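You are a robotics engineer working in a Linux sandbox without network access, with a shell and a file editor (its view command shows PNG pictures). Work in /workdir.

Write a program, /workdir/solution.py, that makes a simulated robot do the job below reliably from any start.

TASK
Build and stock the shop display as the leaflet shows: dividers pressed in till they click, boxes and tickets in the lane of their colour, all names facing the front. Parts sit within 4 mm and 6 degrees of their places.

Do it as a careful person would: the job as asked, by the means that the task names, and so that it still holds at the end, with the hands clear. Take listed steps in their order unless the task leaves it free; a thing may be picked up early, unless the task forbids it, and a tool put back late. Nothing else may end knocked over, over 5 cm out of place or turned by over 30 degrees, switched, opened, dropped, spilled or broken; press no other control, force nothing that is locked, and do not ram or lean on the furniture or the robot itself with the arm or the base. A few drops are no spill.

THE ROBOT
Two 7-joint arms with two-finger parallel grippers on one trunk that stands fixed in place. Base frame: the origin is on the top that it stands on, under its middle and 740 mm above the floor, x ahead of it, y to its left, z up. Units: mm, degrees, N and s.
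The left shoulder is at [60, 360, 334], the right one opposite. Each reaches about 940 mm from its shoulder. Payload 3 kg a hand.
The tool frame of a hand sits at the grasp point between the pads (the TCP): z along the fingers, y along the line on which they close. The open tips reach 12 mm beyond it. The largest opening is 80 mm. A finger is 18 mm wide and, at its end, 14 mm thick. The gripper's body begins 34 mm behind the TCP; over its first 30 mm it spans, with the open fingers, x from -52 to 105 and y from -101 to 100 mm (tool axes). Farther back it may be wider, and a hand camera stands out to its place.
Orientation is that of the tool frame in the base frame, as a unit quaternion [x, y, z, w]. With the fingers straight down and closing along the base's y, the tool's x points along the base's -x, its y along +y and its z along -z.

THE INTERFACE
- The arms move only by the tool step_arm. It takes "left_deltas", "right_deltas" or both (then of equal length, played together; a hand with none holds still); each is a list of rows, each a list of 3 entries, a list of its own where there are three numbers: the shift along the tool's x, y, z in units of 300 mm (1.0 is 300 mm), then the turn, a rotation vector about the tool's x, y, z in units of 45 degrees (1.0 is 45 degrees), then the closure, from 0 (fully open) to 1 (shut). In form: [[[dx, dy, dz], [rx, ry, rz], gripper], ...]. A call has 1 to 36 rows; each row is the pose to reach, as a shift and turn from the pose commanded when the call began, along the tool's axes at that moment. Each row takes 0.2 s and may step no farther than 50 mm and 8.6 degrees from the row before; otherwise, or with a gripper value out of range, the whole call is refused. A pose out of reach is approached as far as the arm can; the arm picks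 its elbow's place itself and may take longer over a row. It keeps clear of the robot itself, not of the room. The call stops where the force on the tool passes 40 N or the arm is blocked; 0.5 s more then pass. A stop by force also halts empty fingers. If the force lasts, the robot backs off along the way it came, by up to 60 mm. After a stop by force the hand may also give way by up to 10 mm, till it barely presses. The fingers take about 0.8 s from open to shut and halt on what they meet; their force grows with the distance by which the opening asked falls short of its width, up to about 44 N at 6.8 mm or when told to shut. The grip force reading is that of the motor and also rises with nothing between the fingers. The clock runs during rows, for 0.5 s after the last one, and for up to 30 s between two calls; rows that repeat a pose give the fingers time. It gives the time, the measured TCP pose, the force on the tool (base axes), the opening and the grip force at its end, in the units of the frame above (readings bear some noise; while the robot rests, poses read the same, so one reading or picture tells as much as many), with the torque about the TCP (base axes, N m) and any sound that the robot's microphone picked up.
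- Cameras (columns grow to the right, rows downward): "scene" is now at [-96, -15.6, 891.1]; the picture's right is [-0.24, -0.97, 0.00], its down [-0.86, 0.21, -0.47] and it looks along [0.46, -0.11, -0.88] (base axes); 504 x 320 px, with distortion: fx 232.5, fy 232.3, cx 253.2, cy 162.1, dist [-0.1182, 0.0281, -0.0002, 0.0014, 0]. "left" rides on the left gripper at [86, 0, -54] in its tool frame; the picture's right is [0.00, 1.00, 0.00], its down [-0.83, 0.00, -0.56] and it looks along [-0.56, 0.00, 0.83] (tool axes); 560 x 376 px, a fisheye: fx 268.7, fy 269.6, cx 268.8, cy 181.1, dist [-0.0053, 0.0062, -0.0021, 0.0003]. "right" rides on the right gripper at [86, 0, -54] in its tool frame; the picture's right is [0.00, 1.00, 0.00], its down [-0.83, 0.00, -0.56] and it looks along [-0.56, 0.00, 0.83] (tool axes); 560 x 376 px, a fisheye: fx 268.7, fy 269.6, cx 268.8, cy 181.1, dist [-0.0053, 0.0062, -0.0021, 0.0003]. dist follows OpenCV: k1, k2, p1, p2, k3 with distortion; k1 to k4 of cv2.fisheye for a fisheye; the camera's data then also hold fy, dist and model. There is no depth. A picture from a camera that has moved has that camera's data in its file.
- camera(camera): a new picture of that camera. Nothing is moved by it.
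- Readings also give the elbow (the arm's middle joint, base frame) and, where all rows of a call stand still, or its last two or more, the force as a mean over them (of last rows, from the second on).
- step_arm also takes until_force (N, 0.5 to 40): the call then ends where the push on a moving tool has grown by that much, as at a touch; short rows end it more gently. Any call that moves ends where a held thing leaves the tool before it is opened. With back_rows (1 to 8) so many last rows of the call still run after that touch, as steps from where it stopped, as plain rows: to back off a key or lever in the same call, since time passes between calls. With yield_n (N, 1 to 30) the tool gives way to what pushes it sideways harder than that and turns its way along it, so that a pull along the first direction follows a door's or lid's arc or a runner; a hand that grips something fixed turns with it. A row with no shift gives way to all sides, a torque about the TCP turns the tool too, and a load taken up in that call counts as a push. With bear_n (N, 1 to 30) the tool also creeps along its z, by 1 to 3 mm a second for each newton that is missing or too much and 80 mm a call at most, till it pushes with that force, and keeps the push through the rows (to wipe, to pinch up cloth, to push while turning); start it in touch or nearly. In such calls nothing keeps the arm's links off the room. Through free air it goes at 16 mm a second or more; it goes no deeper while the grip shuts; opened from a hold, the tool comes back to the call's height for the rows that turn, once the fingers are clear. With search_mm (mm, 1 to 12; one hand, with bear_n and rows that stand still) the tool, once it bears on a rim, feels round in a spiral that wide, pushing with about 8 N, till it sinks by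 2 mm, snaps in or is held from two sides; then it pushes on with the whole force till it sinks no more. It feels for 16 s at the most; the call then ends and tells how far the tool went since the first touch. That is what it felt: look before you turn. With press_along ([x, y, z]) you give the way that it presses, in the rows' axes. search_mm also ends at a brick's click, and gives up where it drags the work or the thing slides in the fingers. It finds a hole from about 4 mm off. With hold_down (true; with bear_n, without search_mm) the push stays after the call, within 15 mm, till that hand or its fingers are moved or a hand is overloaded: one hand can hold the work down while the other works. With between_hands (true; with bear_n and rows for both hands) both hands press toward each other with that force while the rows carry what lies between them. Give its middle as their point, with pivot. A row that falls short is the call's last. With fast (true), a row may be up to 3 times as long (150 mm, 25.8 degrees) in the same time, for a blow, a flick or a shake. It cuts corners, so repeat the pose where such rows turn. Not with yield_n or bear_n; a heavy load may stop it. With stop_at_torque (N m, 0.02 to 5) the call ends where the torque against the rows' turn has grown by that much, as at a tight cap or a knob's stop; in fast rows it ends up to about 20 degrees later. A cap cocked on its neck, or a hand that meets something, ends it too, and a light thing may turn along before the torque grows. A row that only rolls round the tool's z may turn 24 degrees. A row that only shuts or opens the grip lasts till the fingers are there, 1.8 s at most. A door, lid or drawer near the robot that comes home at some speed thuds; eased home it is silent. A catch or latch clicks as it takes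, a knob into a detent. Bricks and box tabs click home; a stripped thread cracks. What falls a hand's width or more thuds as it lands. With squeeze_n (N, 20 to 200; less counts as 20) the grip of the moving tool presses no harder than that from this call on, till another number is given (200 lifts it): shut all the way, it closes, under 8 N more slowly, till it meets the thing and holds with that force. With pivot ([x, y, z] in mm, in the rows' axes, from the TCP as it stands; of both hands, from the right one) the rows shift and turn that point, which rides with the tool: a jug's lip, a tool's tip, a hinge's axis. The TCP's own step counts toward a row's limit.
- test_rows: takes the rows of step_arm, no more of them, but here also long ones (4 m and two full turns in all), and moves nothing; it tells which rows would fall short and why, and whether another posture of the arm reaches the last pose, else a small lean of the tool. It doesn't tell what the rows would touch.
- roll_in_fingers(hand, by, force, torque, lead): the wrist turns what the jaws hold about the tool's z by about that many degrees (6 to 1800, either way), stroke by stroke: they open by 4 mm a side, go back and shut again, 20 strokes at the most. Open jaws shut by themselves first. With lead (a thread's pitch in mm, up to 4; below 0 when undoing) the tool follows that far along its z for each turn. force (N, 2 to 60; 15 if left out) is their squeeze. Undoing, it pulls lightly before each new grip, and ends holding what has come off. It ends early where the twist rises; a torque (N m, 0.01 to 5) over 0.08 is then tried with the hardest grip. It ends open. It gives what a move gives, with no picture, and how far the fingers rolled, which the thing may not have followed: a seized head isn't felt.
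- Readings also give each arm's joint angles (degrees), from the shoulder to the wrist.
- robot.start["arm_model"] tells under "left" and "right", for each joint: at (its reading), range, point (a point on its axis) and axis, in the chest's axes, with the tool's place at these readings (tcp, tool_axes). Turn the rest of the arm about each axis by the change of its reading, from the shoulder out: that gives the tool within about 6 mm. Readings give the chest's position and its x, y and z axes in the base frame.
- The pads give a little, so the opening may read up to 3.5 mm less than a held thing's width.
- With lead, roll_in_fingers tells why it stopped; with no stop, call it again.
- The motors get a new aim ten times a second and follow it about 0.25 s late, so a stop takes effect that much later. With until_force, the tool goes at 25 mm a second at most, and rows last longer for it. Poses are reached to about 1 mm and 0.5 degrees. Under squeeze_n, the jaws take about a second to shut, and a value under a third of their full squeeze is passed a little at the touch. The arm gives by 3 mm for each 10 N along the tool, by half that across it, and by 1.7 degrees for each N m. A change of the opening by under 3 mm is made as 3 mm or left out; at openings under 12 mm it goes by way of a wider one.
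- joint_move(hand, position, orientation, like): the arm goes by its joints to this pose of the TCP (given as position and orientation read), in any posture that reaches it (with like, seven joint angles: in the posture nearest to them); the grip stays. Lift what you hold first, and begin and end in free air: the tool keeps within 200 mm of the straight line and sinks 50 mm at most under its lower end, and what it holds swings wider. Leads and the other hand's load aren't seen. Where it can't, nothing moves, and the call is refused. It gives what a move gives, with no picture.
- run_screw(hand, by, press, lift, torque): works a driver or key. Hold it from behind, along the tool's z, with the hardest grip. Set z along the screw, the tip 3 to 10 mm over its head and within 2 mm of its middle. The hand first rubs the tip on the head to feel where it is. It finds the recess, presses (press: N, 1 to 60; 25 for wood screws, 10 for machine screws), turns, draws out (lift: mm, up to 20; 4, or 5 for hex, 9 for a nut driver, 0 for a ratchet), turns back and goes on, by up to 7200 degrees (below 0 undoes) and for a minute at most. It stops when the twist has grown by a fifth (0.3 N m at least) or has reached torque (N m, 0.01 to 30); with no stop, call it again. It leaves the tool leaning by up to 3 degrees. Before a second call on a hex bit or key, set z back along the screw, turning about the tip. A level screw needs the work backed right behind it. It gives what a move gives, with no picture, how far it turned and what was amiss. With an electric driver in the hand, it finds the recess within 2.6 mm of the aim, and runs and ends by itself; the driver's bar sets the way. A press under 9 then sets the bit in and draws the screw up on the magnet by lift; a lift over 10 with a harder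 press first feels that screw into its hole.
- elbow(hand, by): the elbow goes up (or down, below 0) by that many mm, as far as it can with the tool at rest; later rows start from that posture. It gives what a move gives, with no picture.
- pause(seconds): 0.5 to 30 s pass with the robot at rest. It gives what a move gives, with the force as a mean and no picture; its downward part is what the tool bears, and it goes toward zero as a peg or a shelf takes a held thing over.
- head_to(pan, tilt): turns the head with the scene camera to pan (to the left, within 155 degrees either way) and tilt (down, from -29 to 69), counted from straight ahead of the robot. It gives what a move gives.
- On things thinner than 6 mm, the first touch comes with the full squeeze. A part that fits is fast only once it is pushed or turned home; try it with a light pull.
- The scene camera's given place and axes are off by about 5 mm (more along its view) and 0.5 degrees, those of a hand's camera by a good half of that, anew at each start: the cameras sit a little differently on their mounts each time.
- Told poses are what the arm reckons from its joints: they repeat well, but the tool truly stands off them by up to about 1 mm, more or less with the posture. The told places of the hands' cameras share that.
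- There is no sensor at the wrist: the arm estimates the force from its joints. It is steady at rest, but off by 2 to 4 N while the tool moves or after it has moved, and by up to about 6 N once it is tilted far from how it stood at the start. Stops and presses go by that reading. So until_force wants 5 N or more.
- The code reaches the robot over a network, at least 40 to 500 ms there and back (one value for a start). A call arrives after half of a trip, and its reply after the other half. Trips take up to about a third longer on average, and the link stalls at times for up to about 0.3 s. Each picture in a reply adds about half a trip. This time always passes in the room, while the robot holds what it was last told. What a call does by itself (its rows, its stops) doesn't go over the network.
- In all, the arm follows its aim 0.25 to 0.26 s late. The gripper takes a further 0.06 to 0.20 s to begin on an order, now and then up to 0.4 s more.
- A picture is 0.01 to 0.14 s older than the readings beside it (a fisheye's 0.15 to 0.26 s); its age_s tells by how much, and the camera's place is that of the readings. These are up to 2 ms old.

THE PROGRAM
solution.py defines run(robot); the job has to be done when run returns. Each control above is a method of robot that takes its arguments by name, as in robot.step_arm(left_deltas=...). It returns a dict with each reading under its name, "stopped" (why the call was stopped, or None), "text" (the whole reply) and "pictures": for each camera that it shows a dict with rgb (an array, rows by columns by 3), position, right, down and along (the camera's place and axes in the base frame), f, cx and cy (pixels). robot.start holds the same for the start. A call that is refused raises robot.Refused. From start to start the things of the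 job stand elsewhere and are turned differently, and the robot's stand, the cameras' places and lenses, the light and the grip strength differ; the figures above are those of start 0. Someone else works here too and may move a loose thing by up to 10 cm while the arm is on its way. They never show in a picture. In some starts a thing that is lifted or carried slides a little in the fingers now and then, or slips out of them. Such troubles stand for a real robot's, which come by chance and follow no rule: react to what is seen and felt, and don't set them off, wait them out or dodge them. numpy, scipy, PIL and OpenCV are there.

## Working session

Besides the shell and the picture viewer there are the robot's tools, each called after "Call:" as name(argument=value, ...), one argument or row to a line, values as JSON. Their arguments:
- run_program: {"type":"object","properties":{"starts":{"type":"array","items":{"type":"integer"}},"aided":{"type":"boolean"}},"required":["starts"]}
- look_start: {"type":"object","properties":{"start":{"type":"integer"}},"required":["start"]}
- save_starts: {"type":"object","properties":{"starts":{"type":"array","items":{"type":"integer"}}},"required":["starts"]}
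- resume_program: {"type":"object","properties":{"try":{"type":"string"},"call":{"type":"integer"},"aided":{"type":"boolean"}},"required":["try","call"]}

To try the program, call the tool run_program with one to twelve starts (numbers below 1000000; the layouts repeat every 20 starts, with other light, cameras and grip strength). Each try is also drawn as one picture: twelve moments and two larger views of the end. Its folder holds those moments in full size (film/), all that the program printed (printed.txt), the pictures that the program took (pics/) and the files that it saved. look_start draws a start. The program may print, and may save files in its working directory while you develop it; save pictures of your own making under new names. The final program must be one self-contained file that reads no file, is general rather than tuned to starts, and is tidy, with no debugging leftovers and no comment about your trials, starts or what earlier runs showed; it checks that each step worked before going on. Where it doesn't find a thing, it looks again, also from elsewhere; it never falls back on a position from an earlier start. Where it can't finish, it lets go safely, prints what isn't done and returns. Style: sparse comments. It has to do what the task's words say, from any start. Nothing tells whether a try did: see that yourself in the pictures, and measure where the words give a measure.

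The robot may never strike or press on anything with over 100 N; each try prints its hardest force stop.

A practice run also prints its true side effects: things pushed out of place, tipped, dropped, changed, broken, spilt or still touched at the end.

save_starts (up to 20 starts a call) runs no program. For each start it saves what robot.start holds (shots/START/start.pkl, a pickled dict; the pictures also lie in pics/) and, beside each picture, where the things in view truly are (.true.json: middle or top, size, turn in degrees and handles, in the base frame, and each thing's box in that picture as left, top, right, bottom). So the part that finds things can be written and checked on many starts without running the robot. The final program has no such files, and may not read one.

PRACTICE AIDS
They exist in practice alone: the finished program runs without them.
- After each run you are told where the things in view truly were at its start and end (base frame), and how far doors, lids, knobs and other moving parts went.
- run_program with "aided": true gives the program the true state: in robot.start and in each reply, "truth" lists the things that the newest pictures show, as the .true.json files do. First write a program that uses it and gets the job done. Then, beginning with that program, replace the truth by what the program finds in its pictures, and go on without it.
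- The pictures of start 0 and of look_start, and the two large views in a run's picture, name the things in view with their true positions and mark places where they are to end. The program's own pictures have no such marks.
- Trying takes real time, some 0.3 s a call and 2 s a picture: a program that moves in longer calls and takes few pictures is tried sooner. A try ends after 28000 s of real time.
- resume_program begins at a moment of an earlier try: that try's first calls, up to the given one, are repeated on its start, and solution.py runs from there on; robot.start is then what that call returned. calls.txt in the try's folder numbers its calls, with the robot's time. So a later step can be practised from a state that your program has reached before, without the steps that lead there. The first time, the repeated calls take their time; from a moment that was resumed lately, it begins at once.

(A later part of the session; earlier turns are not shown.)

Call:
run_program(
  starts=[195,181,182,187,197,210],
  aided=true,
)

```text
start 195: the program ran to its end; ended at 907 s after 485 calls; force stops 0; side effects: none; picture: runs/041_start195/film.png
truly, at the start (base frame, mm): front rail middle [390.0, -410.0, 26.0], turned -90.0 degrees; back panel middle [460.0, -410.0, 85.0], turned -90.0 degrees; teal floss box middle [338.0, 200.0, 45.0], turned -84.0 degrees; teal floss box middle [435.0, 47.0, 45.0], turned 74.0 degrees; teal price ticket middle [253.0, 120.0, 28.0], turned -90.0 degrees; orange plaster box middle [338.0, 129.0, 45.0], turned -139.0 degrees; orange plaster box middle [438.0, 200.0, 45.0], turned -90.0 degrees; orange price ticket middle [253.0, 40.0, 28.0], turned -90.0 degrees; purple cotton bud box middle [338.0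, 30.0, 45.0], turned -98.0 degrees; purple cotton bud box middle [438.0, 115.0, 45.0], turned -76.0 degrees; purple price ticket middle [253.0, 200.0, 28.0], turned -90.0 degrees; lane divider middle [283.0, -325.0, 42.0], turned -90.0 degrees; lane divider middle [283.0, -381.0, 42.0], turned -90.0 degrees; lane divider middle [283.0, -437.0, 42.0], turned -90.0 degrees; lane divider middle [283.0, -493.0, 42.0], turned -90.0 degrees; display leaflet middle [623.0, 190.0, 133.0], turned -90.0 degrees
truly, at the end (base frame, mm): front rail middle [308.0, -140.0, 35.0], turned -90.0 degrees; back panel middle [394.0, -140.0, 94.0], turned -90.0 degrees; teal floss box middle [373.0, -87.0, 90.0], turned -90.0 degrees; teal floss box middle [331.0, -87.0, 66.0], turned -90.0 degrees; teal price ticket middle [307.0, -86.0, 41.0], turned -90.0 degrees; orange plaster box middle [331.0, -139.0, 66.0], turned -90.0 degrees; orange plaster box middle [374.0, -140.0, 90.0], turned -90.0 degrees; orange price ticket middle [307.0, -140.0, 41.0], turned -90.0 degrees; purple cotton bud box middle [330.0, -193.0, 66.0], turned -90.0 degrees; purple cotton bud box middle [373.0, -193.0, 90.0], turned -90.0 degrees; purple price ticket middle [307.0, -194.0, 41.0], turned -90.0 degrees; lane divider middle [353.0, -59.0, 51.0], turned -90.0 degrees; lane divider middle [353.0, -113.0, 51.0], turned -90.0 degrees; lane divider middle [353.0, -167.0, 51.0], turned -90.0 degrees; lane divider middle [353.0, -221.0, 51.0], turned -90.0 degrees; display base middle [353.0, -140.0, 34.0], turned -90.0 degrees
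The display is built and stocked.

start 181: the program ran to its end; ended at 1032 s after 506 calls; force stops 0; side effects: none; picture: runs/041_start181/film.png
truly, at the start (base frame, mm): front rail middle [324.0, -368.0, 26.0], turned 103.0 degrees; back panel middle [410.0, -260.0, 85.0], turned -90.0 degrees; teal floss box middle [288.0, 350.0, 45.0], turned -84.0 degrees; teal floss box middle [388.0, 180.0, 45.0], turned -100.0 degrees; teal price ticket middle [203.0, 270.0, 28.0], turned -90.0 degrees; orange plaster box middle [288.0, 265.0, 45.0], turned -20.0 degrees; orange plaster box middle [388.0, 350.0, 45.0], turned -90.0 degrees; orange price ticket middle [203.0, 190.0, 28.0], turned -90.0 degrees; purple cotton bud box middle [288.0, 180.0, 45.0], turned -98.0 degrees; purple cotton bud box middle [388.0, 265.0, 45.0], turned -76.0 degrees; purple price ticket middle [203.0, 350.0, 28.0], turned -90.0 degrees; lane divider middle [233.0, -175.0, 42.0], turned -90.0 degrees; lane divider middle [233.0, -231.0, 42.0], turned -90.0 degrees; lane divider middle [233.0, -287.0, 42.0], turned -90.0 degrees; lane divider middle [233.0, -343.0, 42.0], turned -90.0 degrees; display leaflet middle [570.0, 303.0, 133.0], turned -91.0 degrees
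truly, at the end (base frame, mm): front rail middle [258.0, 10.0, 35.0], turned -90.0 degrees; back panel middle [346.0, 10.0, 94.0], turned -90.0 degrees; teal floss box middle [323.0, 64.0, 90.0], turned -90.0 degrees; teal floss box middle [281.0, 63.0, 66.0], turned -90.0 degrees; teal price ticket middle [257.0, 64.0, 41.0], turned -90.0 degrees; orange plaster box middle [280.0, 10.0, 66.0], turned -90.0 degrees; orange plaster box middle [324.0, 11.0, 90.0], turned -90.0 degrees; orange price ticket middle [258.0, 10.0, 41.0], turned -90.0 degrees; purple cotton bud box middle [281.0, -44.0, 66.0], turned -90.0 degrees; purple cotton bud box middle [324.0, -44.0, 90.0], turned -90.0 degrees; purple price ticket middle [258.0, -44.0, 41.0], turned -90.0 degrees; lane divider middle [303.0, 91.0, 51.0], turned -90.0 degrees; lane divider middle [303.0, 37.0, 51.0], turned -90.0 degrees; lane divider middle [303.0, -17.0, 51.0], turned -90.0 degrees; lane divider middle [303.0, -71.0, 51.0], turned -90.0 degrees
The display is built and stocked.

start 182: the program ran to its end; ended at 1074 s after 601 calls; force stops 0; side effects: none; picture: runs/041_start182/film.png
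truly, at the start (base frame, mm): front rail middle [466.0, -70.0, 11.0], turned -76.0 degrees; back panel middle [410.0, -310.0, 85.0], turned -90.0 degrees; teal floss box middle [288.0, 300.0, 45.0], turned -84.0 degrees; teal floss box middle [388.0, 130.0, 45.0], turned -100.0 degrees; teal price ticket middle [203.0, 220.0, 28.0], turned -90.0 degrees; orange plaster box middle [288.0, 215.0, 45.0], turned -20.0 degrees; orange plaster box middle [388.0, 300.0, 45.0], turned -90.0 degrees; orange price ticket middle [203.0, 140.0, 28.0], turned -90.0 degrees; purple cotton bud box middle [291.0, 154.0, 45.0], turned 110.0 degrees; purple cotton bud box middle [407.0, 209.0, 45.0], turned 73.0 degrees; purple price ticket middle [203.0, 300.0, 28.0], turned -90.0 degrees; lane divider middle [233.0, -225.0, 42.0], turned -90.0 degrees; lane divider middle [233.0, -281.0, 42.0], turned -90.0 degrees; lane divider middle [233.0, -337.0, 42.0], turned -90.0 degrees; lane divider middle [233.0, -393.0, 42.0], turned -90.0 degrees; display leaflet middle [567.0, 263.0, 133.0], turned -92.0 degrees
truly, at the end (base frame, mm): front rail middle [257.0, -40.0, 35.0], turned -90.0 degrees; back panel middle [345.0, -40.0, 94.0], turned -90.0 degrees; teal floss box middle [324.0, 15.0, 90.0], turned -90.0 degrees; teal floss box middle [280.0, 14.0, 66.0], turned -90.0 degrees; teal price ticket middle [257.0, 14.0, 41.0], turned -90.0 degrees; orange plaster box middle [280.0, -40.0, 66.0], turned -90.0 degrees; orange plaster box middle [324.0, -40.0, 90.0], turned -90.0 degrees; orange price ticket middle [257.0, -40.0, 41.0], turned -90.0 degrees; purple cotton bud box middle [282.0, -94.0, 66.0], turned -90.0 degrees; purple cotton bud box middle [323.0, -95.0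, 90.0], turned -90.0 degrees; purple price ticket middle [257.0, -94.0, 41.0], turned -90.0 degrees; lane divider middle [303.0, 41.0, 51.0], turned -90.0 degrees; lane divider middle [303.0, -67.0, 51.0], turned -90.0 degrees; lane divider middle [303.0, -121.0, 51.0], turned -90.0 degrees; lane divider middle [303.0, -13.0, 51.0], turned -90.0 degrees
Trouble with the divider: stopped in row 4 (right hand): the held thing left the tool.
Trouble with the rail: the rail is not where it was.
The display is built and stocked.

start 187: the program ran to its end; ended at 1047 s after 571 calls; force stops 0; side effects: none; picture: runs/041_start187/film.png
truly, at the start (base frame, mm): front rail middle [340.0, -410.0, 26.0], turned -90.0 degrees; back panel middle [410.0, -410.0, 85.0], turned -90.0 degrees; teal floss box middle [288.0, 200.0, 45.0], turned -84.0 degrees; teal floss box middle [388.0, 30.0, 45.0], turned -100.0 degrees; teal price ticket middle [203.0, 120.0, 28.0], turned -90.0 degrees; orange plaster box middle [288.0, 115.0, 45.0], turned -20.0 degrees; orange plaster box middle [394.0, 216.0, 45.0], turned -131.0 degrees; orange price ticket middle [203.0, 40.0, 28.0], turned -90.0 degrees; purple cotton bud box middle [288.0, 30.0, 45.0], turned -98.0 degrees; purple cotton bud box middle [388.0, 115.0, 45.0], turned -76.0 degrees; purple price ticket middle [203.0, 200.0, 28.0], turned -90.0 degrees; lane divider middle [233.0, -325.0, 42.0], turned -90.0 degrees; lane divider middle [233.0, -381.0, 42.0], turned -90.0 degrees; lane divider middle [233.0, -437.0, 42.0], turned -90.0 degrees; lane divider middle [233.0, -493.0, 42.0], turned -90.0 degrees; display leaflet middle [566.0, 143.0, 133.0], turned -88.0 degrees
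truly, at the end (base frame, mm): front rail middle [257.0, -140.0, 35.0], turned -90.0 degrees; back panel middle [346.0, -140.0, 94.0], turned -90.0 degrees; teal floss box middle [323.0, -87.0, 90.0], turned -90.0 degrees; teal floss box middle [280.0, -86.0, 66.0], turned -90.0 degrees; teal price ticket middle [257.0, -85.0, 41.0], turned -90.0 degrees; orange plaster box middle [281.0, -140.0, 66.0], turned -90.0 degrees; orange plaster box middle [322.0, -140.0, 90.0], turned -90.0 degrees; orange price ticket middle [257.0, -140.0, 41.0], turned -90.0 degrees; purple cotton bud box middle [279.0, -194.0, 66.0], turned -90.0 degrees; purple cotton bud box middle [323.0, -193.0, 90.0], turned -90.0 degrees; purple price ticket middle [256.0, -194.0, 41.0], turned -90.0 degrees; lane divider middle [303.0, -59.0, 51.0], turned -90.0 degrees; lane divider middle [303.0, -113.0, 51.0], turned -90.0 degrees; lane divider middle [303.0, -167.0, 51.0], turned -90.0 degrees; lane divider middle [303.0, -221.0, 51.0], turned -90.0 degrees; display base middle [303.0, -140.0, 34.0], turned -90.0 degrees
The display is built and stocked.

start 197: the program ran to its end; ended at 1730 s after 1047 calls; force stops 1, the hardest at 40 N; side effects: none; picture: runs/041_start197/film.png
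truly, at the start (base frame, mm): front rail middle [364.0, -274.0, 26.0], turned -89.0 degrees; back panel middle [460.0, -260.0, 85.0], turned -90.0 degrees; teal floss box middle [338.0, 350.0, 45.0], turned -84.0 degrees; teal floss box middle [438.0, 180.0, 45.0], turned -100.0 degrees; teal price ticket middle [253.0, 270.0, 28.0], turned -90.0 degrees; orange plaster box middle [338.0, 265.0, 45.0], turned -20.0 degrees; orange plaster box middle [438.0, 350.0, 45.0], turned -90.0 degrees; orange price ticket middle [253.0, 190.0, 28.0], turned -90.0 degrees; purple cotton bud box middle [338.0, 180.0, 45.0], turned -98.0 degrees; purple cotton bud box middle [438.0, 265.0, 45.0], turned -76.0 degrees; purple price ticket middle [253.0, 350.0, 28.0], turned -90.0 degrees; lane divider middle [283.0, -175.0, 42.0], turned -90.0 degrees; lane divider middle [283.0, -231.0, 42.0], turned -90.0 degrees; lane divider middle [283.0, -287.0, 42.0], turned -90.0 degrees; lane divider middle [283.0, -343.0, 42.0], turned -90.0 degrees; display leaflet middle [606.0, 358.0, 133.0], turned -90.0 degrees
truly, at the end (base frame, mm): front rail middle [284.0, 7.0, 26.0], turned 90.0 degrees; back panel middle [459.0, -146.0, 85.0], turned -90.0 degrees; teal floss box middle [338.0, 350.0, 45.0], turned -84.0 degrees; teal floss box middle [438.0, 180.0, 45.0], turned -100.0 degrees; teal price ticket middle [253.0, 270.0, 28.0], turned -90.0 degrees; orange plaster box middle [338.0, 265.0, 45.0], turned -20.0 degrees; orange plaster box middle [438.0, 350.0, 45.0], turned -90.0 degrees; orange price ticket middle [253.0, 190.0, 28.0], turned -90.0 degrees; purple cotton bud box middle [338.0, 180.0, 45.0], turned -98.0 degrees; purple cotton bud box middle [438.0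, 265.0, 45.0], turned -76.0 degrees; purple price ticket middle [253.0, 350.0, 28.0], turned -90.0 degrees; lane divider middle [354.0, 91.0, 51.0], turned -90.0 degrees; lane divider middle [354.0, 37.0, 51.0], turned -90.0 degrees; lane divider middle [353.0, -17.0, 51.0], turned -90.0 degrees; lane divider middle [353.0, -71.0, 51.0], turned -90.0 degrees
Trouble with the rail: the rail does not go in.
Trouble with the rail: the rail does not go in.
Trouble with the rail: the rail does not go in.
Trouble with the rail: the rail does not go in.
Trouble with the rail: the rail does not sit right.
Trouble with the rail: the rail does not go in.
Trouble with the rail: no hand can get at it.
Stopped: too many attempts with the rail failed.
Not done: rail, purple box, orange box, teal box, purple box, orange box, teal box, panel, orange ticket, teal ticket, purple ticket.

start 210: the program ran to its end; ended at 963 s after 587 calls; force stops 0; side effects: none; picture: runs/041_start210/film.png
truly, at the start (base frame, mm): front rail middle [340.0, -260.0, 26.0], turned -90.0 degrees; back panel middle [410.0, -260.0, 85.0], turned -90.0 degrees; teal floss box middle [288.0, 350.0, 45.0], turned -84.0 degrees; teal floss box middle [388.0, 180.0, 45.0], turned -100.0 degrees; teal price ticket middle [203.0, 270.0, 28.0], turned -90.0 degrees; orange plaster box middle [288.0, 265.0, 45.0], turned -20.0 degrees; orange plaster box middle [370.0, 368.0, 45.0], turned 145.0 degrees; orange price ticket middle [203.0, 190.0, 28.0], turned -90.0 degrees; purple cotton bud box middle [304.0, 166.0, 45.0], turned 57.0 degrees; purple cotton bud box middle [388.0, 265.0, 45.0], turned -76.0 degrees; purple price ticket middle [203.0, 350.0, 28.0], turned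 -90.0 degrees; lane divider middle [233.0, -175.0, 42.0], turned -90.0 degrees; lane divider middle [233.0, -231.0, 42.0], turned -90.0 degrees; lane divider middle [233.0, -287.0, 42.0], turned -90.0 degrees; lane divider middle [233.0, -343.0, 42.0], turned -90.0 degrees; display leaflet middle [568.0, 325.0, 133.0], turned -92.0 degrees
truly, at the end (base frame, mm): front rail middle [258.0, 10.0, 35.0], turned -90.0 degrees; back panel middle [346.0, 10.0, 94.0], turned -90.0 degrees; teal floss box middle [323.0, 64.0, 90.0], turned -90.0 degrees; teal floss box middle [280.0, 63.0, 66.0], turned -90.0 degrees; teal price ticket middle [257.0, 64.0, 41.0], turned -90.0 degrees; orange plaster box middle [279.0, 11.0, 66.0], turned -90.0 degrees; orange plaster box middle [322.0, 11.0, 90.0], turned -91.0 degrees; orange price ticket middle [257.0, 10.0, 41.0], turned -90.0 degrees; purple cotton bud box middle [279.0, -44.0, 66.0], turned -90.0 degrees; purple cotton bud box middle [323.0, -43.0, 90.0], turned -90.0 degrees; purple price ticket middle [258.0, -44.0, 41.0], turned -90.0 degrees; lane divider middle [303.0, 91.0, 51.0], turned -90.0 degrees; lane divider middle [303.0, 37.0, 51.0], turned -90.0 degrees; lane divider middle [303.0, -71.0, 51.0], turned -90.0 degrees; lane divider middle [303.0, -17.0, 51.0], turned -90.0 degrees
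Trouble with the divider: stopped in row 4 (right hand): the held thing left the tool.
The display is built and stocked.
```

```bash
cd /workdir; ls; ls runs | tail -20; wc -l src/*; cat dev/build.sh
```

```text
__pycache__
dev
pics
runs
shots
solution.py
src
start0
037_start160
037_start161
037_start166
037_start167
037_start168
037_start179
038_start179
039_start161
040_start184
040_start185
040_start188
040_start190
040_start191
040_start194
041_start181
041_start182
041_start187
041_start195
041_start197
041_start210
   260 src/a_geometry.py
   492 src/b_vision.py
   165 src/c_arm.py
   403 src/d_plan.py
   635 src/e_job.py
    97 src/zz_dev.py
  2052 total
#!/bin/bash
# build.sh [final|extra.py]
cd /workdir
if [ "$1" = final ]; then cat src/[a-y]_*.py | grep -v '^ *note(' > solution.py; else cat src/[a-y]_*.py $1 src/zz_dev.py > solution.py; fi
python -m py_compile solution.py && wc -l solution.py
```

```bash
cd /workdir; cat runs/041_start197/printed.txt | head -40; grep -n -i "rail" runs/041_start197/notes.txt | head -60
```

```text
Trouble with the rail: the rail does not go in.
Trouble with the rail: the rail does not go in.
Trouble with the rail: the rail does not go in.
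Trouble with the rail: the rail does not go in.
Trouble with the rail: the rail does not sit right.
Trouble with the rail: the rail does not go in.
Trouble with the rail: no hand can get at it.
Stopped: too many attempts with the rail failed.
Not done: rail, purple box, orange box, teal box, purple box, orange box, teal box, panel, orange ticket, teal ticket, purple ticket.
4:[58] stock [('panel', array([ 460., -260.,   85.]), 0, 0.7, 0.45), ('divider', array([ 282., -343.,   43.]), 0, 0.79, 0.9), ('divider', array([ 282., -287.,   43.]), 0, 0.78, 0.87), ('divider', array([ 282., -231.,   43.]), 0, 0.75, 0.94), ('divider', array([ 282., -174.,   42.]), -1, 0.66, 0.71), ('rail', array([ 370., -273.,   25.]), -179, 0.65, 0.38)]
41:[146] STEP ('rail', 'rail', (-42, 0, 9)) 1
45:[159] STEP ('rail', 'rail', (-42, 0, 9)) 2
46:[161] plan [('rail', 'right', [0.0, -9.0, 36.0], 4, [310.0, 10.0, 18.0])] 1
47:[165] pick rail right [ 0.  -9.  36.5] -0.0 [ 12.  12. -89.] moved [-0.62  0.02  0.03] [-0.    0.16 -0.25] 0.56 256 <err [ 4.9  1.1 -1.1] yaw 179 tilt 0>
48:[168] grasp rail right 4 3.1 [-1.   0.2  0.5] <err [ 6.9  1.1 -1.1] yaw -180 tilt 1>
49:[173] held rail <err [-7.5 -0.7 -2. ] yaw 180 tilt 0>
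50:[173] hold rail ([-0.5, -1.3, 0.0], [-1.0, 0.0, -0.0], 0.59, 5) ([-0.5, -1.3, 0.0], [-1.0, 0.0, -0.0], 0.59, 5)
52:[175] lower rail True 12.6 [-0.1 -0.3  1.3] 
53:[176] lower rail True 12.6 [ 0.5 -0.1  0.6] 
54:[178] held rail <err [-7.5 -1.5 -1.5] yaw 180 tilt 0>
55:[178] hold rail ([-0.3, -0.7, 0.2], [-0.0, 0.0, -0.0], 0.55, 0) ([-0.3, -0.6, -12.1], [0.0, 0.0, 0.0], 0.38, -25)
57:[180] lower rail True 42.0 [-1.7  0.2  0.2] 
58:[181] lower rail True 42.0 [-0.6  0.8  1.1] 
59:[183] held rail <err [-7.8 -2.8 -0.9] yaw 180 tilt 0>
60:[183] hold rail ([0.2, -2.0, -0.0], [-1.0, -0.0, 0.0], 0.56, 2) ([0.5, -2.0, -42.2], [-1.0, -0.0, 0.0], 0.34, 16)
62:[185] lower rail True 42.2 [-1.1  0.1  0.1] 
63:[186] lower rail True 42.2 [-1.   0.5  0.5] 
64:[188] held rail <err [-8.2 -4.9 -1.6] yaw 180 tilt 0>
65:[188] hold rail ([-0.0, -0.2, 0.2], [-0.0, 0.0, -0.0], 0.53, -2) ([0.1, 0.1, -42.4], [0.0, 0.0, -0.0], 0.36, 27)
67:[190] lower rail True 42.4 [-0.4  0.1  0. ] 
68:[192] held rail <err [-8.  -4.3 -0.9] yaw 180 tilt 0>
69:[192] hold rail ([-0.2, -1.6, -0.0], [-1.0, 0.0, 0.0], 0.57, 7) ([0.3, -2.0, -42.5], [-1.0, -0.0, 0.0], 0.39, 19)
71:[194] lower rail True 42.1 [-0.4 -0.1  1.3] 
72:[195] lower rail True 42.0 [-0.6 -0.7  1. ] 
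73:[197] held rail <err [-8.6 -5.7 -0.5] yaw 180 tilt 0>
74:[197] hold rail ([0.3, -2.8, 0.4], [-2.0, 0.0, 0.0], 0.58, 11) ([0.7, 0.5, -42.3], [0.0, -0.0, 0.0], 0.38, 25)
76:[199] lower rail True 43.4 [-0.6  0.   0. ] 
77:[201] held rail <err [-7.6 -8.3 -1.4] yaw 180 tilt 1>
78:[201] hold rail ([-0.1, -1.2, 0.0], [-0.0, -0.0, -0.0], 0.55, 2) ([-0.1, -1.3, -43.4], [-1.0, 0.0, 0.0], 0.38, 31)
80:[203] lower rail True 43.1 [-2.1 -0.9  0.9] 
81:[205] held rail <err [-8.1 -9.5 -0.8] yaw 180 tilt 0>
82:[205] hold rail ([0.1, -0.1, 0.0], [0.0, -0.0, 0.0], 0.53, 0) ([0.2, -0.3, -43.1], [-0.0, -0.0, 0.0], 0.37, 22)
84:[207] lower rail True 41.9 [-1.1 -0.2 -0.9] 
85:[208] lower rail True 42.0 [-1.1 -0.3 -0.1] 
86:[210] held rail <err [-8.1 -9.5 -0.7] yaw 180 tilt 0>
87:[210] hold rail ([-0.0, -0.8, 0.0], [0.0, -0.0, -0.0], 0.56, 7) ([0.1, -1.0, -42.3], [-1.0, -0.0, 0.0], 0.4, 33)
89:[212] lower rail True 41.5 [-1.3  0.2 -0.5] 
90:[213] lower rail True 41.4 [-1.9 -0.2  0. ] 
91:[215] held rail <err [ -8.1 -10.7  -0.9] yaw 180 tilt 0>
92:[215] hold rail ([0.1, 0.3, 0.4], [0.0, 0.0, -0.0], 0.56, 9) ([0.5, 0.1, -41.8], [-0.0, -0.0, 0.0], 0.34, 23)
94:[217] lower rail True 42.2 [-1.5 -0.1  0.1] 
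95:[219] held rail <err [ -8.3 -10.2  -0.7] yaw 180 tilt 0>
96:[219] hold rail ([0.2, -1.1, 0.1], [-1.0, 0.0, 0.0], 0.52, -3) ([0.4, -1.5, -42.2], [-1.0, -0.0, 0.0], 0.34, 19)
98:[221] lower rail True 42.3 [-0.7  0.7  0.4] 
99:[222] lower rail True 42.2 [0.  0.  0.3] 
100:[224] held rail <err [ -7.7 -10.8  -0.5] yaw 180 tilt 0>
101:[224] hold rail ([-0.1, 1.2, -0.0], [1.0, 0.0, -0.0], 0.56, 0) ([0.1, 1.0, -42.6], [1.0, -0.0, 0.0], 0.4, 28)
103:[226] lower rail True 42.9 [-0.5 -0.7  0.7] 
104:[228] held rail <err [-7.9 -9.9 -0.7] yaw 180 tilt 0>
105:[228] hold rail ([-0.1, -1.0, 0.2], [-1.0, -0.0, 0.0], 0.52, -2) ([0.2, -1.3, -43.0], [-1.0, 0.0, 0.0], 0.36, 24)
107:[230] lower rail True 42.8 [ 0.1 -0.3  0. ] 
108:[232] held rail <err [ -7.7 -11.   -1.2] yaw 180 tilt 1>
109:[232] hold rail ([-0.0, 0.7, -0.0], [0.0, 0.0, -0.0], 0.58, 7) ([0.5, 0.4, -43.2], [-0.0, -0.0, 0.0], 0.37, 21)
111:[234] lower rail True 42.0 [-0.1 -0.5  0.1] 
112:[236] held rail <err [ -8.2 -10.1  -1.2] yaw 180 tilt 0>
113:[236] hold rail ([0.1, -0.8, 0.1], [-0.0, -0.0, 0.0], 0.58, 7) ([0.3, -1.0, -42.1], [-1.0, 0.0, 0.0], 0.37, 25)
115:[238] lower rail True 41.8 [-0.3 -0.2  0. ] 
116:[239] lower rail True 41.8 [ 0.3  0.2 -1. ] 
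117:[240] TROUBLE the rail does not go in
```

```bash
cd /workdir; cat src/a_geometry.py
```

```text
"""Builds and stocks the shop display: dividers, rail, boxes, back panel, tickets."""
from collections import Counter
from contextlib import suppress
from dataclasses import dataclass, replace
from functools import lru_cache
from itertools import islice, pairwise, product

import cv2
import numpy as np
from scipy.ndimage import binary_fill_holes, gaussian_filter1d
from scipy.spatial.transform import Rotation

X, Y, Z = np.eye(3)
DOWN = np.diag([-1.0, 1.0, -1.0])


class Trouble(Exception):
    """A step did not work; the caller looks again and retries."""


class Blocked(Trouble):
    """The arm cannot get there."""


class Misfit(Trouble):
    """A part does not fit where the base is thought to be."""


# ---------------------------------------------------------------- geometry

def rot(v):
    return cv2.Rodrigues(np.radians(np.asarray(v, float)))[0]


def rotvec(R):
    return Rotation.from_matrix(R[:3, :3]).as_rotvec(degrees=True)


def pose(t=(0, 0, 0), R=np.eye(3)):
    T = np.eye(4)
    T[:3, :3], T[:3, 3] = R, t
    return T


def inv(T):
    return pose(-T[:3, :3].T @ T[:3, 3], T[:3, :3].T)


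def carry(T, points):
    return np.asarray(points, float) @ T[:3, :3].T + T[:3, 3]


def shifted(T, d):
    return pose(T[:3, 3] + d, T[:3, :3])


def at_height(T, z):
    return shifted(T, Z * (z - T[2, 3]))


def backed(T, distance):
    return shifted(T, -distance * T[:3, 2])


def raised(tool, distance):
    """The tool, drawn up along the plane of its pads."""
    return shifted(tool, distance * unit(Z - tool[2, 1] * tool[:3, 1]))


def twist(v, about=np.zeros(3)):
    """Shift by v[:3] and turn by v[3:] about a point."""
    R = rot(v[3:])
    return pose(about + v[:3] - R @ about, R)


def unit(v):
    return v / (np.linalg.norm(v, axis=-1, keepdims=True) + 1e-9)


def cross(a, b):
    return np.array([a[1] * b[2] - a[2] * b[1], a[2] * b[0] - a[0] * b[2], a[0] * b[1] - a[1] * b[0]])


def angle(a, b):
    return np.degrees(np.arccos(np.clip(unit(a) @ unit(b), -1, 1)))


def heading(T):
    return np.degrees(np.arctan2(-T[0, 1], T[1, 1]))


def skew(T, frame):
    """How far T is from standing square to the frame, whichever way round."""
    return (heading(T) - heading(frame) + 90) % 180 - 90


def grid(*axes):
    return np.stack(np.meshgrid(*axes, indexing='ij'), -1).reshape(-1, len(axes))


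def spread(lo, hi, step):
    return np.linspace(lo, hi, max(2, int(np.ceil((hi - lo) / step)) + 1))


class Prism:
    """A convex, anticlockwise (x, z) outline drawn out along y."""

    def __init__(self, outline, y0, y1):
        y0, y1 = sorted((y0, y1))
        p = np.array(outline, float)
        n = len(p)
        self.corners = np.array([(x, y, z) for y in (y0, y1) for x, z in p])
        side = np.roll(p, -1, 0) - p
        self.normals = np.r_[unit(np.c_[side[:, 1], np.zeros(n), -side[:, 0]]), [-Y, Y]]
        self.offsets = np.r_[(self.normals[:n] * self.corners[:n]).sum(1), -y0, y1]
        self.edges = [e for i in range(n) for e in (
            (i, (i + 1) % n, i, n), (n + i, n + (i + 1) % n, i, n + 1), (i, n + i, i, (i - 1) % n))]


def block(x0, x1, y0, y1, z0, z1):
    (x0, x1), (z0, z1) = sorted((x0, x1)), sorted((z0, z1))
    return Prism([(x0, z0), (x1, z0), (x1, z1), (x0, z1)], y0, y1)


def drum(radius, y0, y1, middle=(0, 0)):
    turns = np.arange(16) * np.pi / 8
    return Prism(radius * np.c_[np.cos(turns), np.sin(turns)] + middle, y0, y1)


class Shape:
    """A union of prisms, with sample points on its edges."""

    def __init__(self, prisms, step=None):
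        self.prisms = prisms
        corners = np.concatenate([p.corners for p in prisms])
        self.lo, self.hi = corners.min(0), corners.max(0)
        self.middle, self.radius = (self.lo + self.hi) / 2, np.linalg.norm(self.hi - self.lo) / 2
        self.corners = grid(*zip(self.lo, self.hi))
        if step:
            self.sample_edges(step)

    def distance(self, points):
        return np.min([(points @ p.normals.T - p.offsets).max(-1) for p in self.prisms], 0)

    def sample_edges(self, step):
        rows = []
        for p in self.prisms:
            for a, b, f, g in p.edges:
                a, b = p.corners[a], p.corners[b]
                n = max(2, int(np.linalg.norm(b - a) / step))
                rows += [(a + (b - a) * (k + 0.5) / n, unit(b - a), p.normals[f], p.normals[g])
                         for k in range(n)]
        at, along, f, g = np.array(rows).transpose(1, 0, 2)
        t = (np.arange(24) + 0.5) * np.pi / 12
        ring = np.cos(t)[:, None, None] * f + np.sin(t)[:, None, None] * np.cross(along, f)
        buried = (self.distance(at + 0.2 * ring) < 0).sum(0)
        keep = (buried != 12) & (buried < 24)
        self.at, self.along, self.faces = at[keep], along[keep], np.stack([f, g])[:, keep]
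        self.convex = buried[keep] < 12

    def hides(self, eye, points):
        d = points - eye
        near = 1 - 0.4 / np.linalg.norm(d, axis=1)
        hidden = np.zeros(len(points), bool)
        if not (np.linalg.norm(np.cross(unit(d), self.middle - eye), axis=1) < self.radius).any():
            return hidden
        for p in self.prisms:
            rate = d @ p.normals.T + 1e-9
            t = (p.offsets - 0.05 - p.normals @ eye) / rate
            enter = np.where(rate < 0, t, -np.inf).max(1)
            leave = np.where(rate > 0, t, np.inf).min(1)
            hidden |= (enter < leave) & (enter < near) & (leave > 0)
        return hidden


# The kit. A part's x runs to its back, y to the left, z up from its foot.
LANES = {'teal': 54.0, 'orange': 0.0, 'purple': -54.0}
SLOTS = (81.0, 27.0, -27.0, -81.0)
KIT = {('panel', 'panel'): 1, **{('box', c): 2 for c in LANES}, **{('ticket', c): 1 for c in LANES},
       ('divider', 'divider'): 4, ('rail', 'rail'): 1}
BOARD = 9.0


def notched(height):
    cuts = [-91] + [y + s * 2.5 for y in sorted(SLOTS) for s in (-1, 1)] + [91]
    return [block(-2, 2, -91, 91, 14.3, height)] + [
        block(-2, 2, a, b, 0, 14.3) for a, b in zip(cuts[::2], cuts[1::2])]


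def lane(y):
    return [block(-39.2, -6.2, y - 23.6, y + 23.6, 9, 21), block(-6.2, 39.2, y - 24.5, y + 24.5, 9, 44.4),
            block(-6.2, 1.6, y - 21.6, y + 21.6, 44.4, 50)]


BASE = Shape(
    [block(-62, 62, -96, 96, 0, 9)] + [b for y in LANES.values() for b in lane(y)]
    + [block(-39.2, 39.2, s * 84.6, s * 91, 9, 21) for s in (1, -1)]
    + [block(s * 53, s * 58, y - 2.8, y + 2.8, 9, 17) for s in (1, -1) for y in SLOTS], 4)
LABEL = block(-133, -113, -82, 82, -1, 0)
DIVIDER = Shape(
    [Prism([(-39.5, 0), (39.5, 0), (39.5, 60), (34.6, 66), (-35.8, 41.8), (-39.5, 35.5)], -2, 2),
     block(-44.5, -39.5, -2, 2, 0, 14), block(39.5, 44.5, -2, 2, 0, 14),
     block(-52, -44.5, -2, 2, 0, 25.2), block(44.5, 52, -2, 2, 0, 38.5)], 2)
RAIL = Shape(notched(34) + [b for y in LANES.values() for b in (
    block(-9, -6, y - 23.5, y + 23.5, 0, 14), block(-6, -2, y - 23.5, y + 23.5, 0, 3))], 2.5)
FRAMED_RAIL = Shape(RAIL.prisms + [block(x, x + 3, -95, 95, 0, 4) for x in (-13, 3)]
                    + [block(-10, 3, y, y + 3, 0, 4) for y in (-95, 92)], 2.5)
PANEL = Shape(notched(152), 3)
BOX = Shape([block(-12.75, 12.75, -22.75, 22.75, 0, 71.8)], 2)
TICKET = Shape([block(-1.5, 1.5, -20, 20, 0, 38)], 1.5)
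SHAPES = {
    'base': BASE, 'divider': DIVIDER, 'rail': RAIL, 'panel': PANEL, 'box': BOX, 'ticket': TICKET,
    'divider holder': Shape([block(a * 22, a * 38, b * 3, b * 7.4, 0, 14) for a in (1, -1) for b in (1, -1)], 2),
    'ticket holder': Shape([block(a * 2.4, a * 6.5, -18.6, 18.6, 0, 11.7) for a in (1, -1)], 1.5),
    'panel holder': Shape([block(a * 3, a * 8, b * 46, b * 64, 0, 14) for a in (1, -1) for b in (1, -1)], 2),
    # The kit's board and the shop's furniture, seen from the base.
    'board': Shape([block(-140, 140, -400, 400, -9, -1)], 10),
    'furniture': Shape([Prism([(149, -9), (400, -9), (400, 265), (349, 265)], 60, 600),
                        drum(59, -640, -50, (310, 78)), block(243, 380, -75, -5, -9, -4),
                        Prism([(248, -9), (372, -9), (328, 98), (292, 98)], -55, -25),
                        block(-400, 600, -700, -640, -9, 900)], 15),
    'column': Shape([drum(106, 0, 480)], 40),
    'unseen': Shape([block(-150, 150, 140, 440, 0, 75), block(-150, 150, -440, -140, 0, 70),
                     block(85, 130, -440, -165, 0, 155)], 20),
    'pole': Shape([block(-60, 65, -60, 60, 0, 900)], 20)}

# The hand, in the tool's frame.
BODY = [(-19, 19, 101, -64, -34), (-25, 25, 101, -100, -64), (-52, -19, 25, -82, -42), (74, 105, 16, -86, -47),
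        (25, 74, 8, -98, -68), (-45, 45, 45, -220, -100)]
MOUNT = pose((86.2, 0, -54.5), np.array([[0, -0.8269, -0.5624], [1, 0, 0], [0, -0.5624, 0.8269]]))


def fingers(opening, grow=0.0):
    return [block(-x - grow, x + grow, s * (opening / 2 + y0 - grow), s * (opening / 2 + y1 + grow),
                  z0 - grow, z1 + grow)
            for s in (1, -1) for x, y0, y1, z0, z1 in (
                (9, 0, 14, -6, 12), (10, 6, 21, -14, -6), (10.5, 8, 27, -34, -14))]


@lru_cache(None)
def hand(opening):
    body = [block(x0 - 3, x1 + 3, -y - 3, y + 3, z0, z1 + 3) for x0, x1, y, z0, z1 in BODY]
    return Shape(body + fingers(opening), 6)


def hand_turn(yaw, tilt=0.0):
    """Fingers down, turned by yaw; a positive tilt lifts the camera's side."""
    return rot(Z * yaw) @ rot(Y * tilt) @ DOWN


def fingertip(R, way):
    """From the TCP to the point of the shut fingertips that leads along that way."""
    return R @ (9 * np.clip(20 * R[:, 0] @ way, -1, 1), 0, 12)


def aimed(target, yaw, down, distance):
    """The tool pose whose camera looks at the target."""
    R = hand_turn(yaw, down - 55.8)
    return pose(np.asarray(target) - R @ (distance * MOUNT[:3, 2] + MOUNT[:3, 3]), R)
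```

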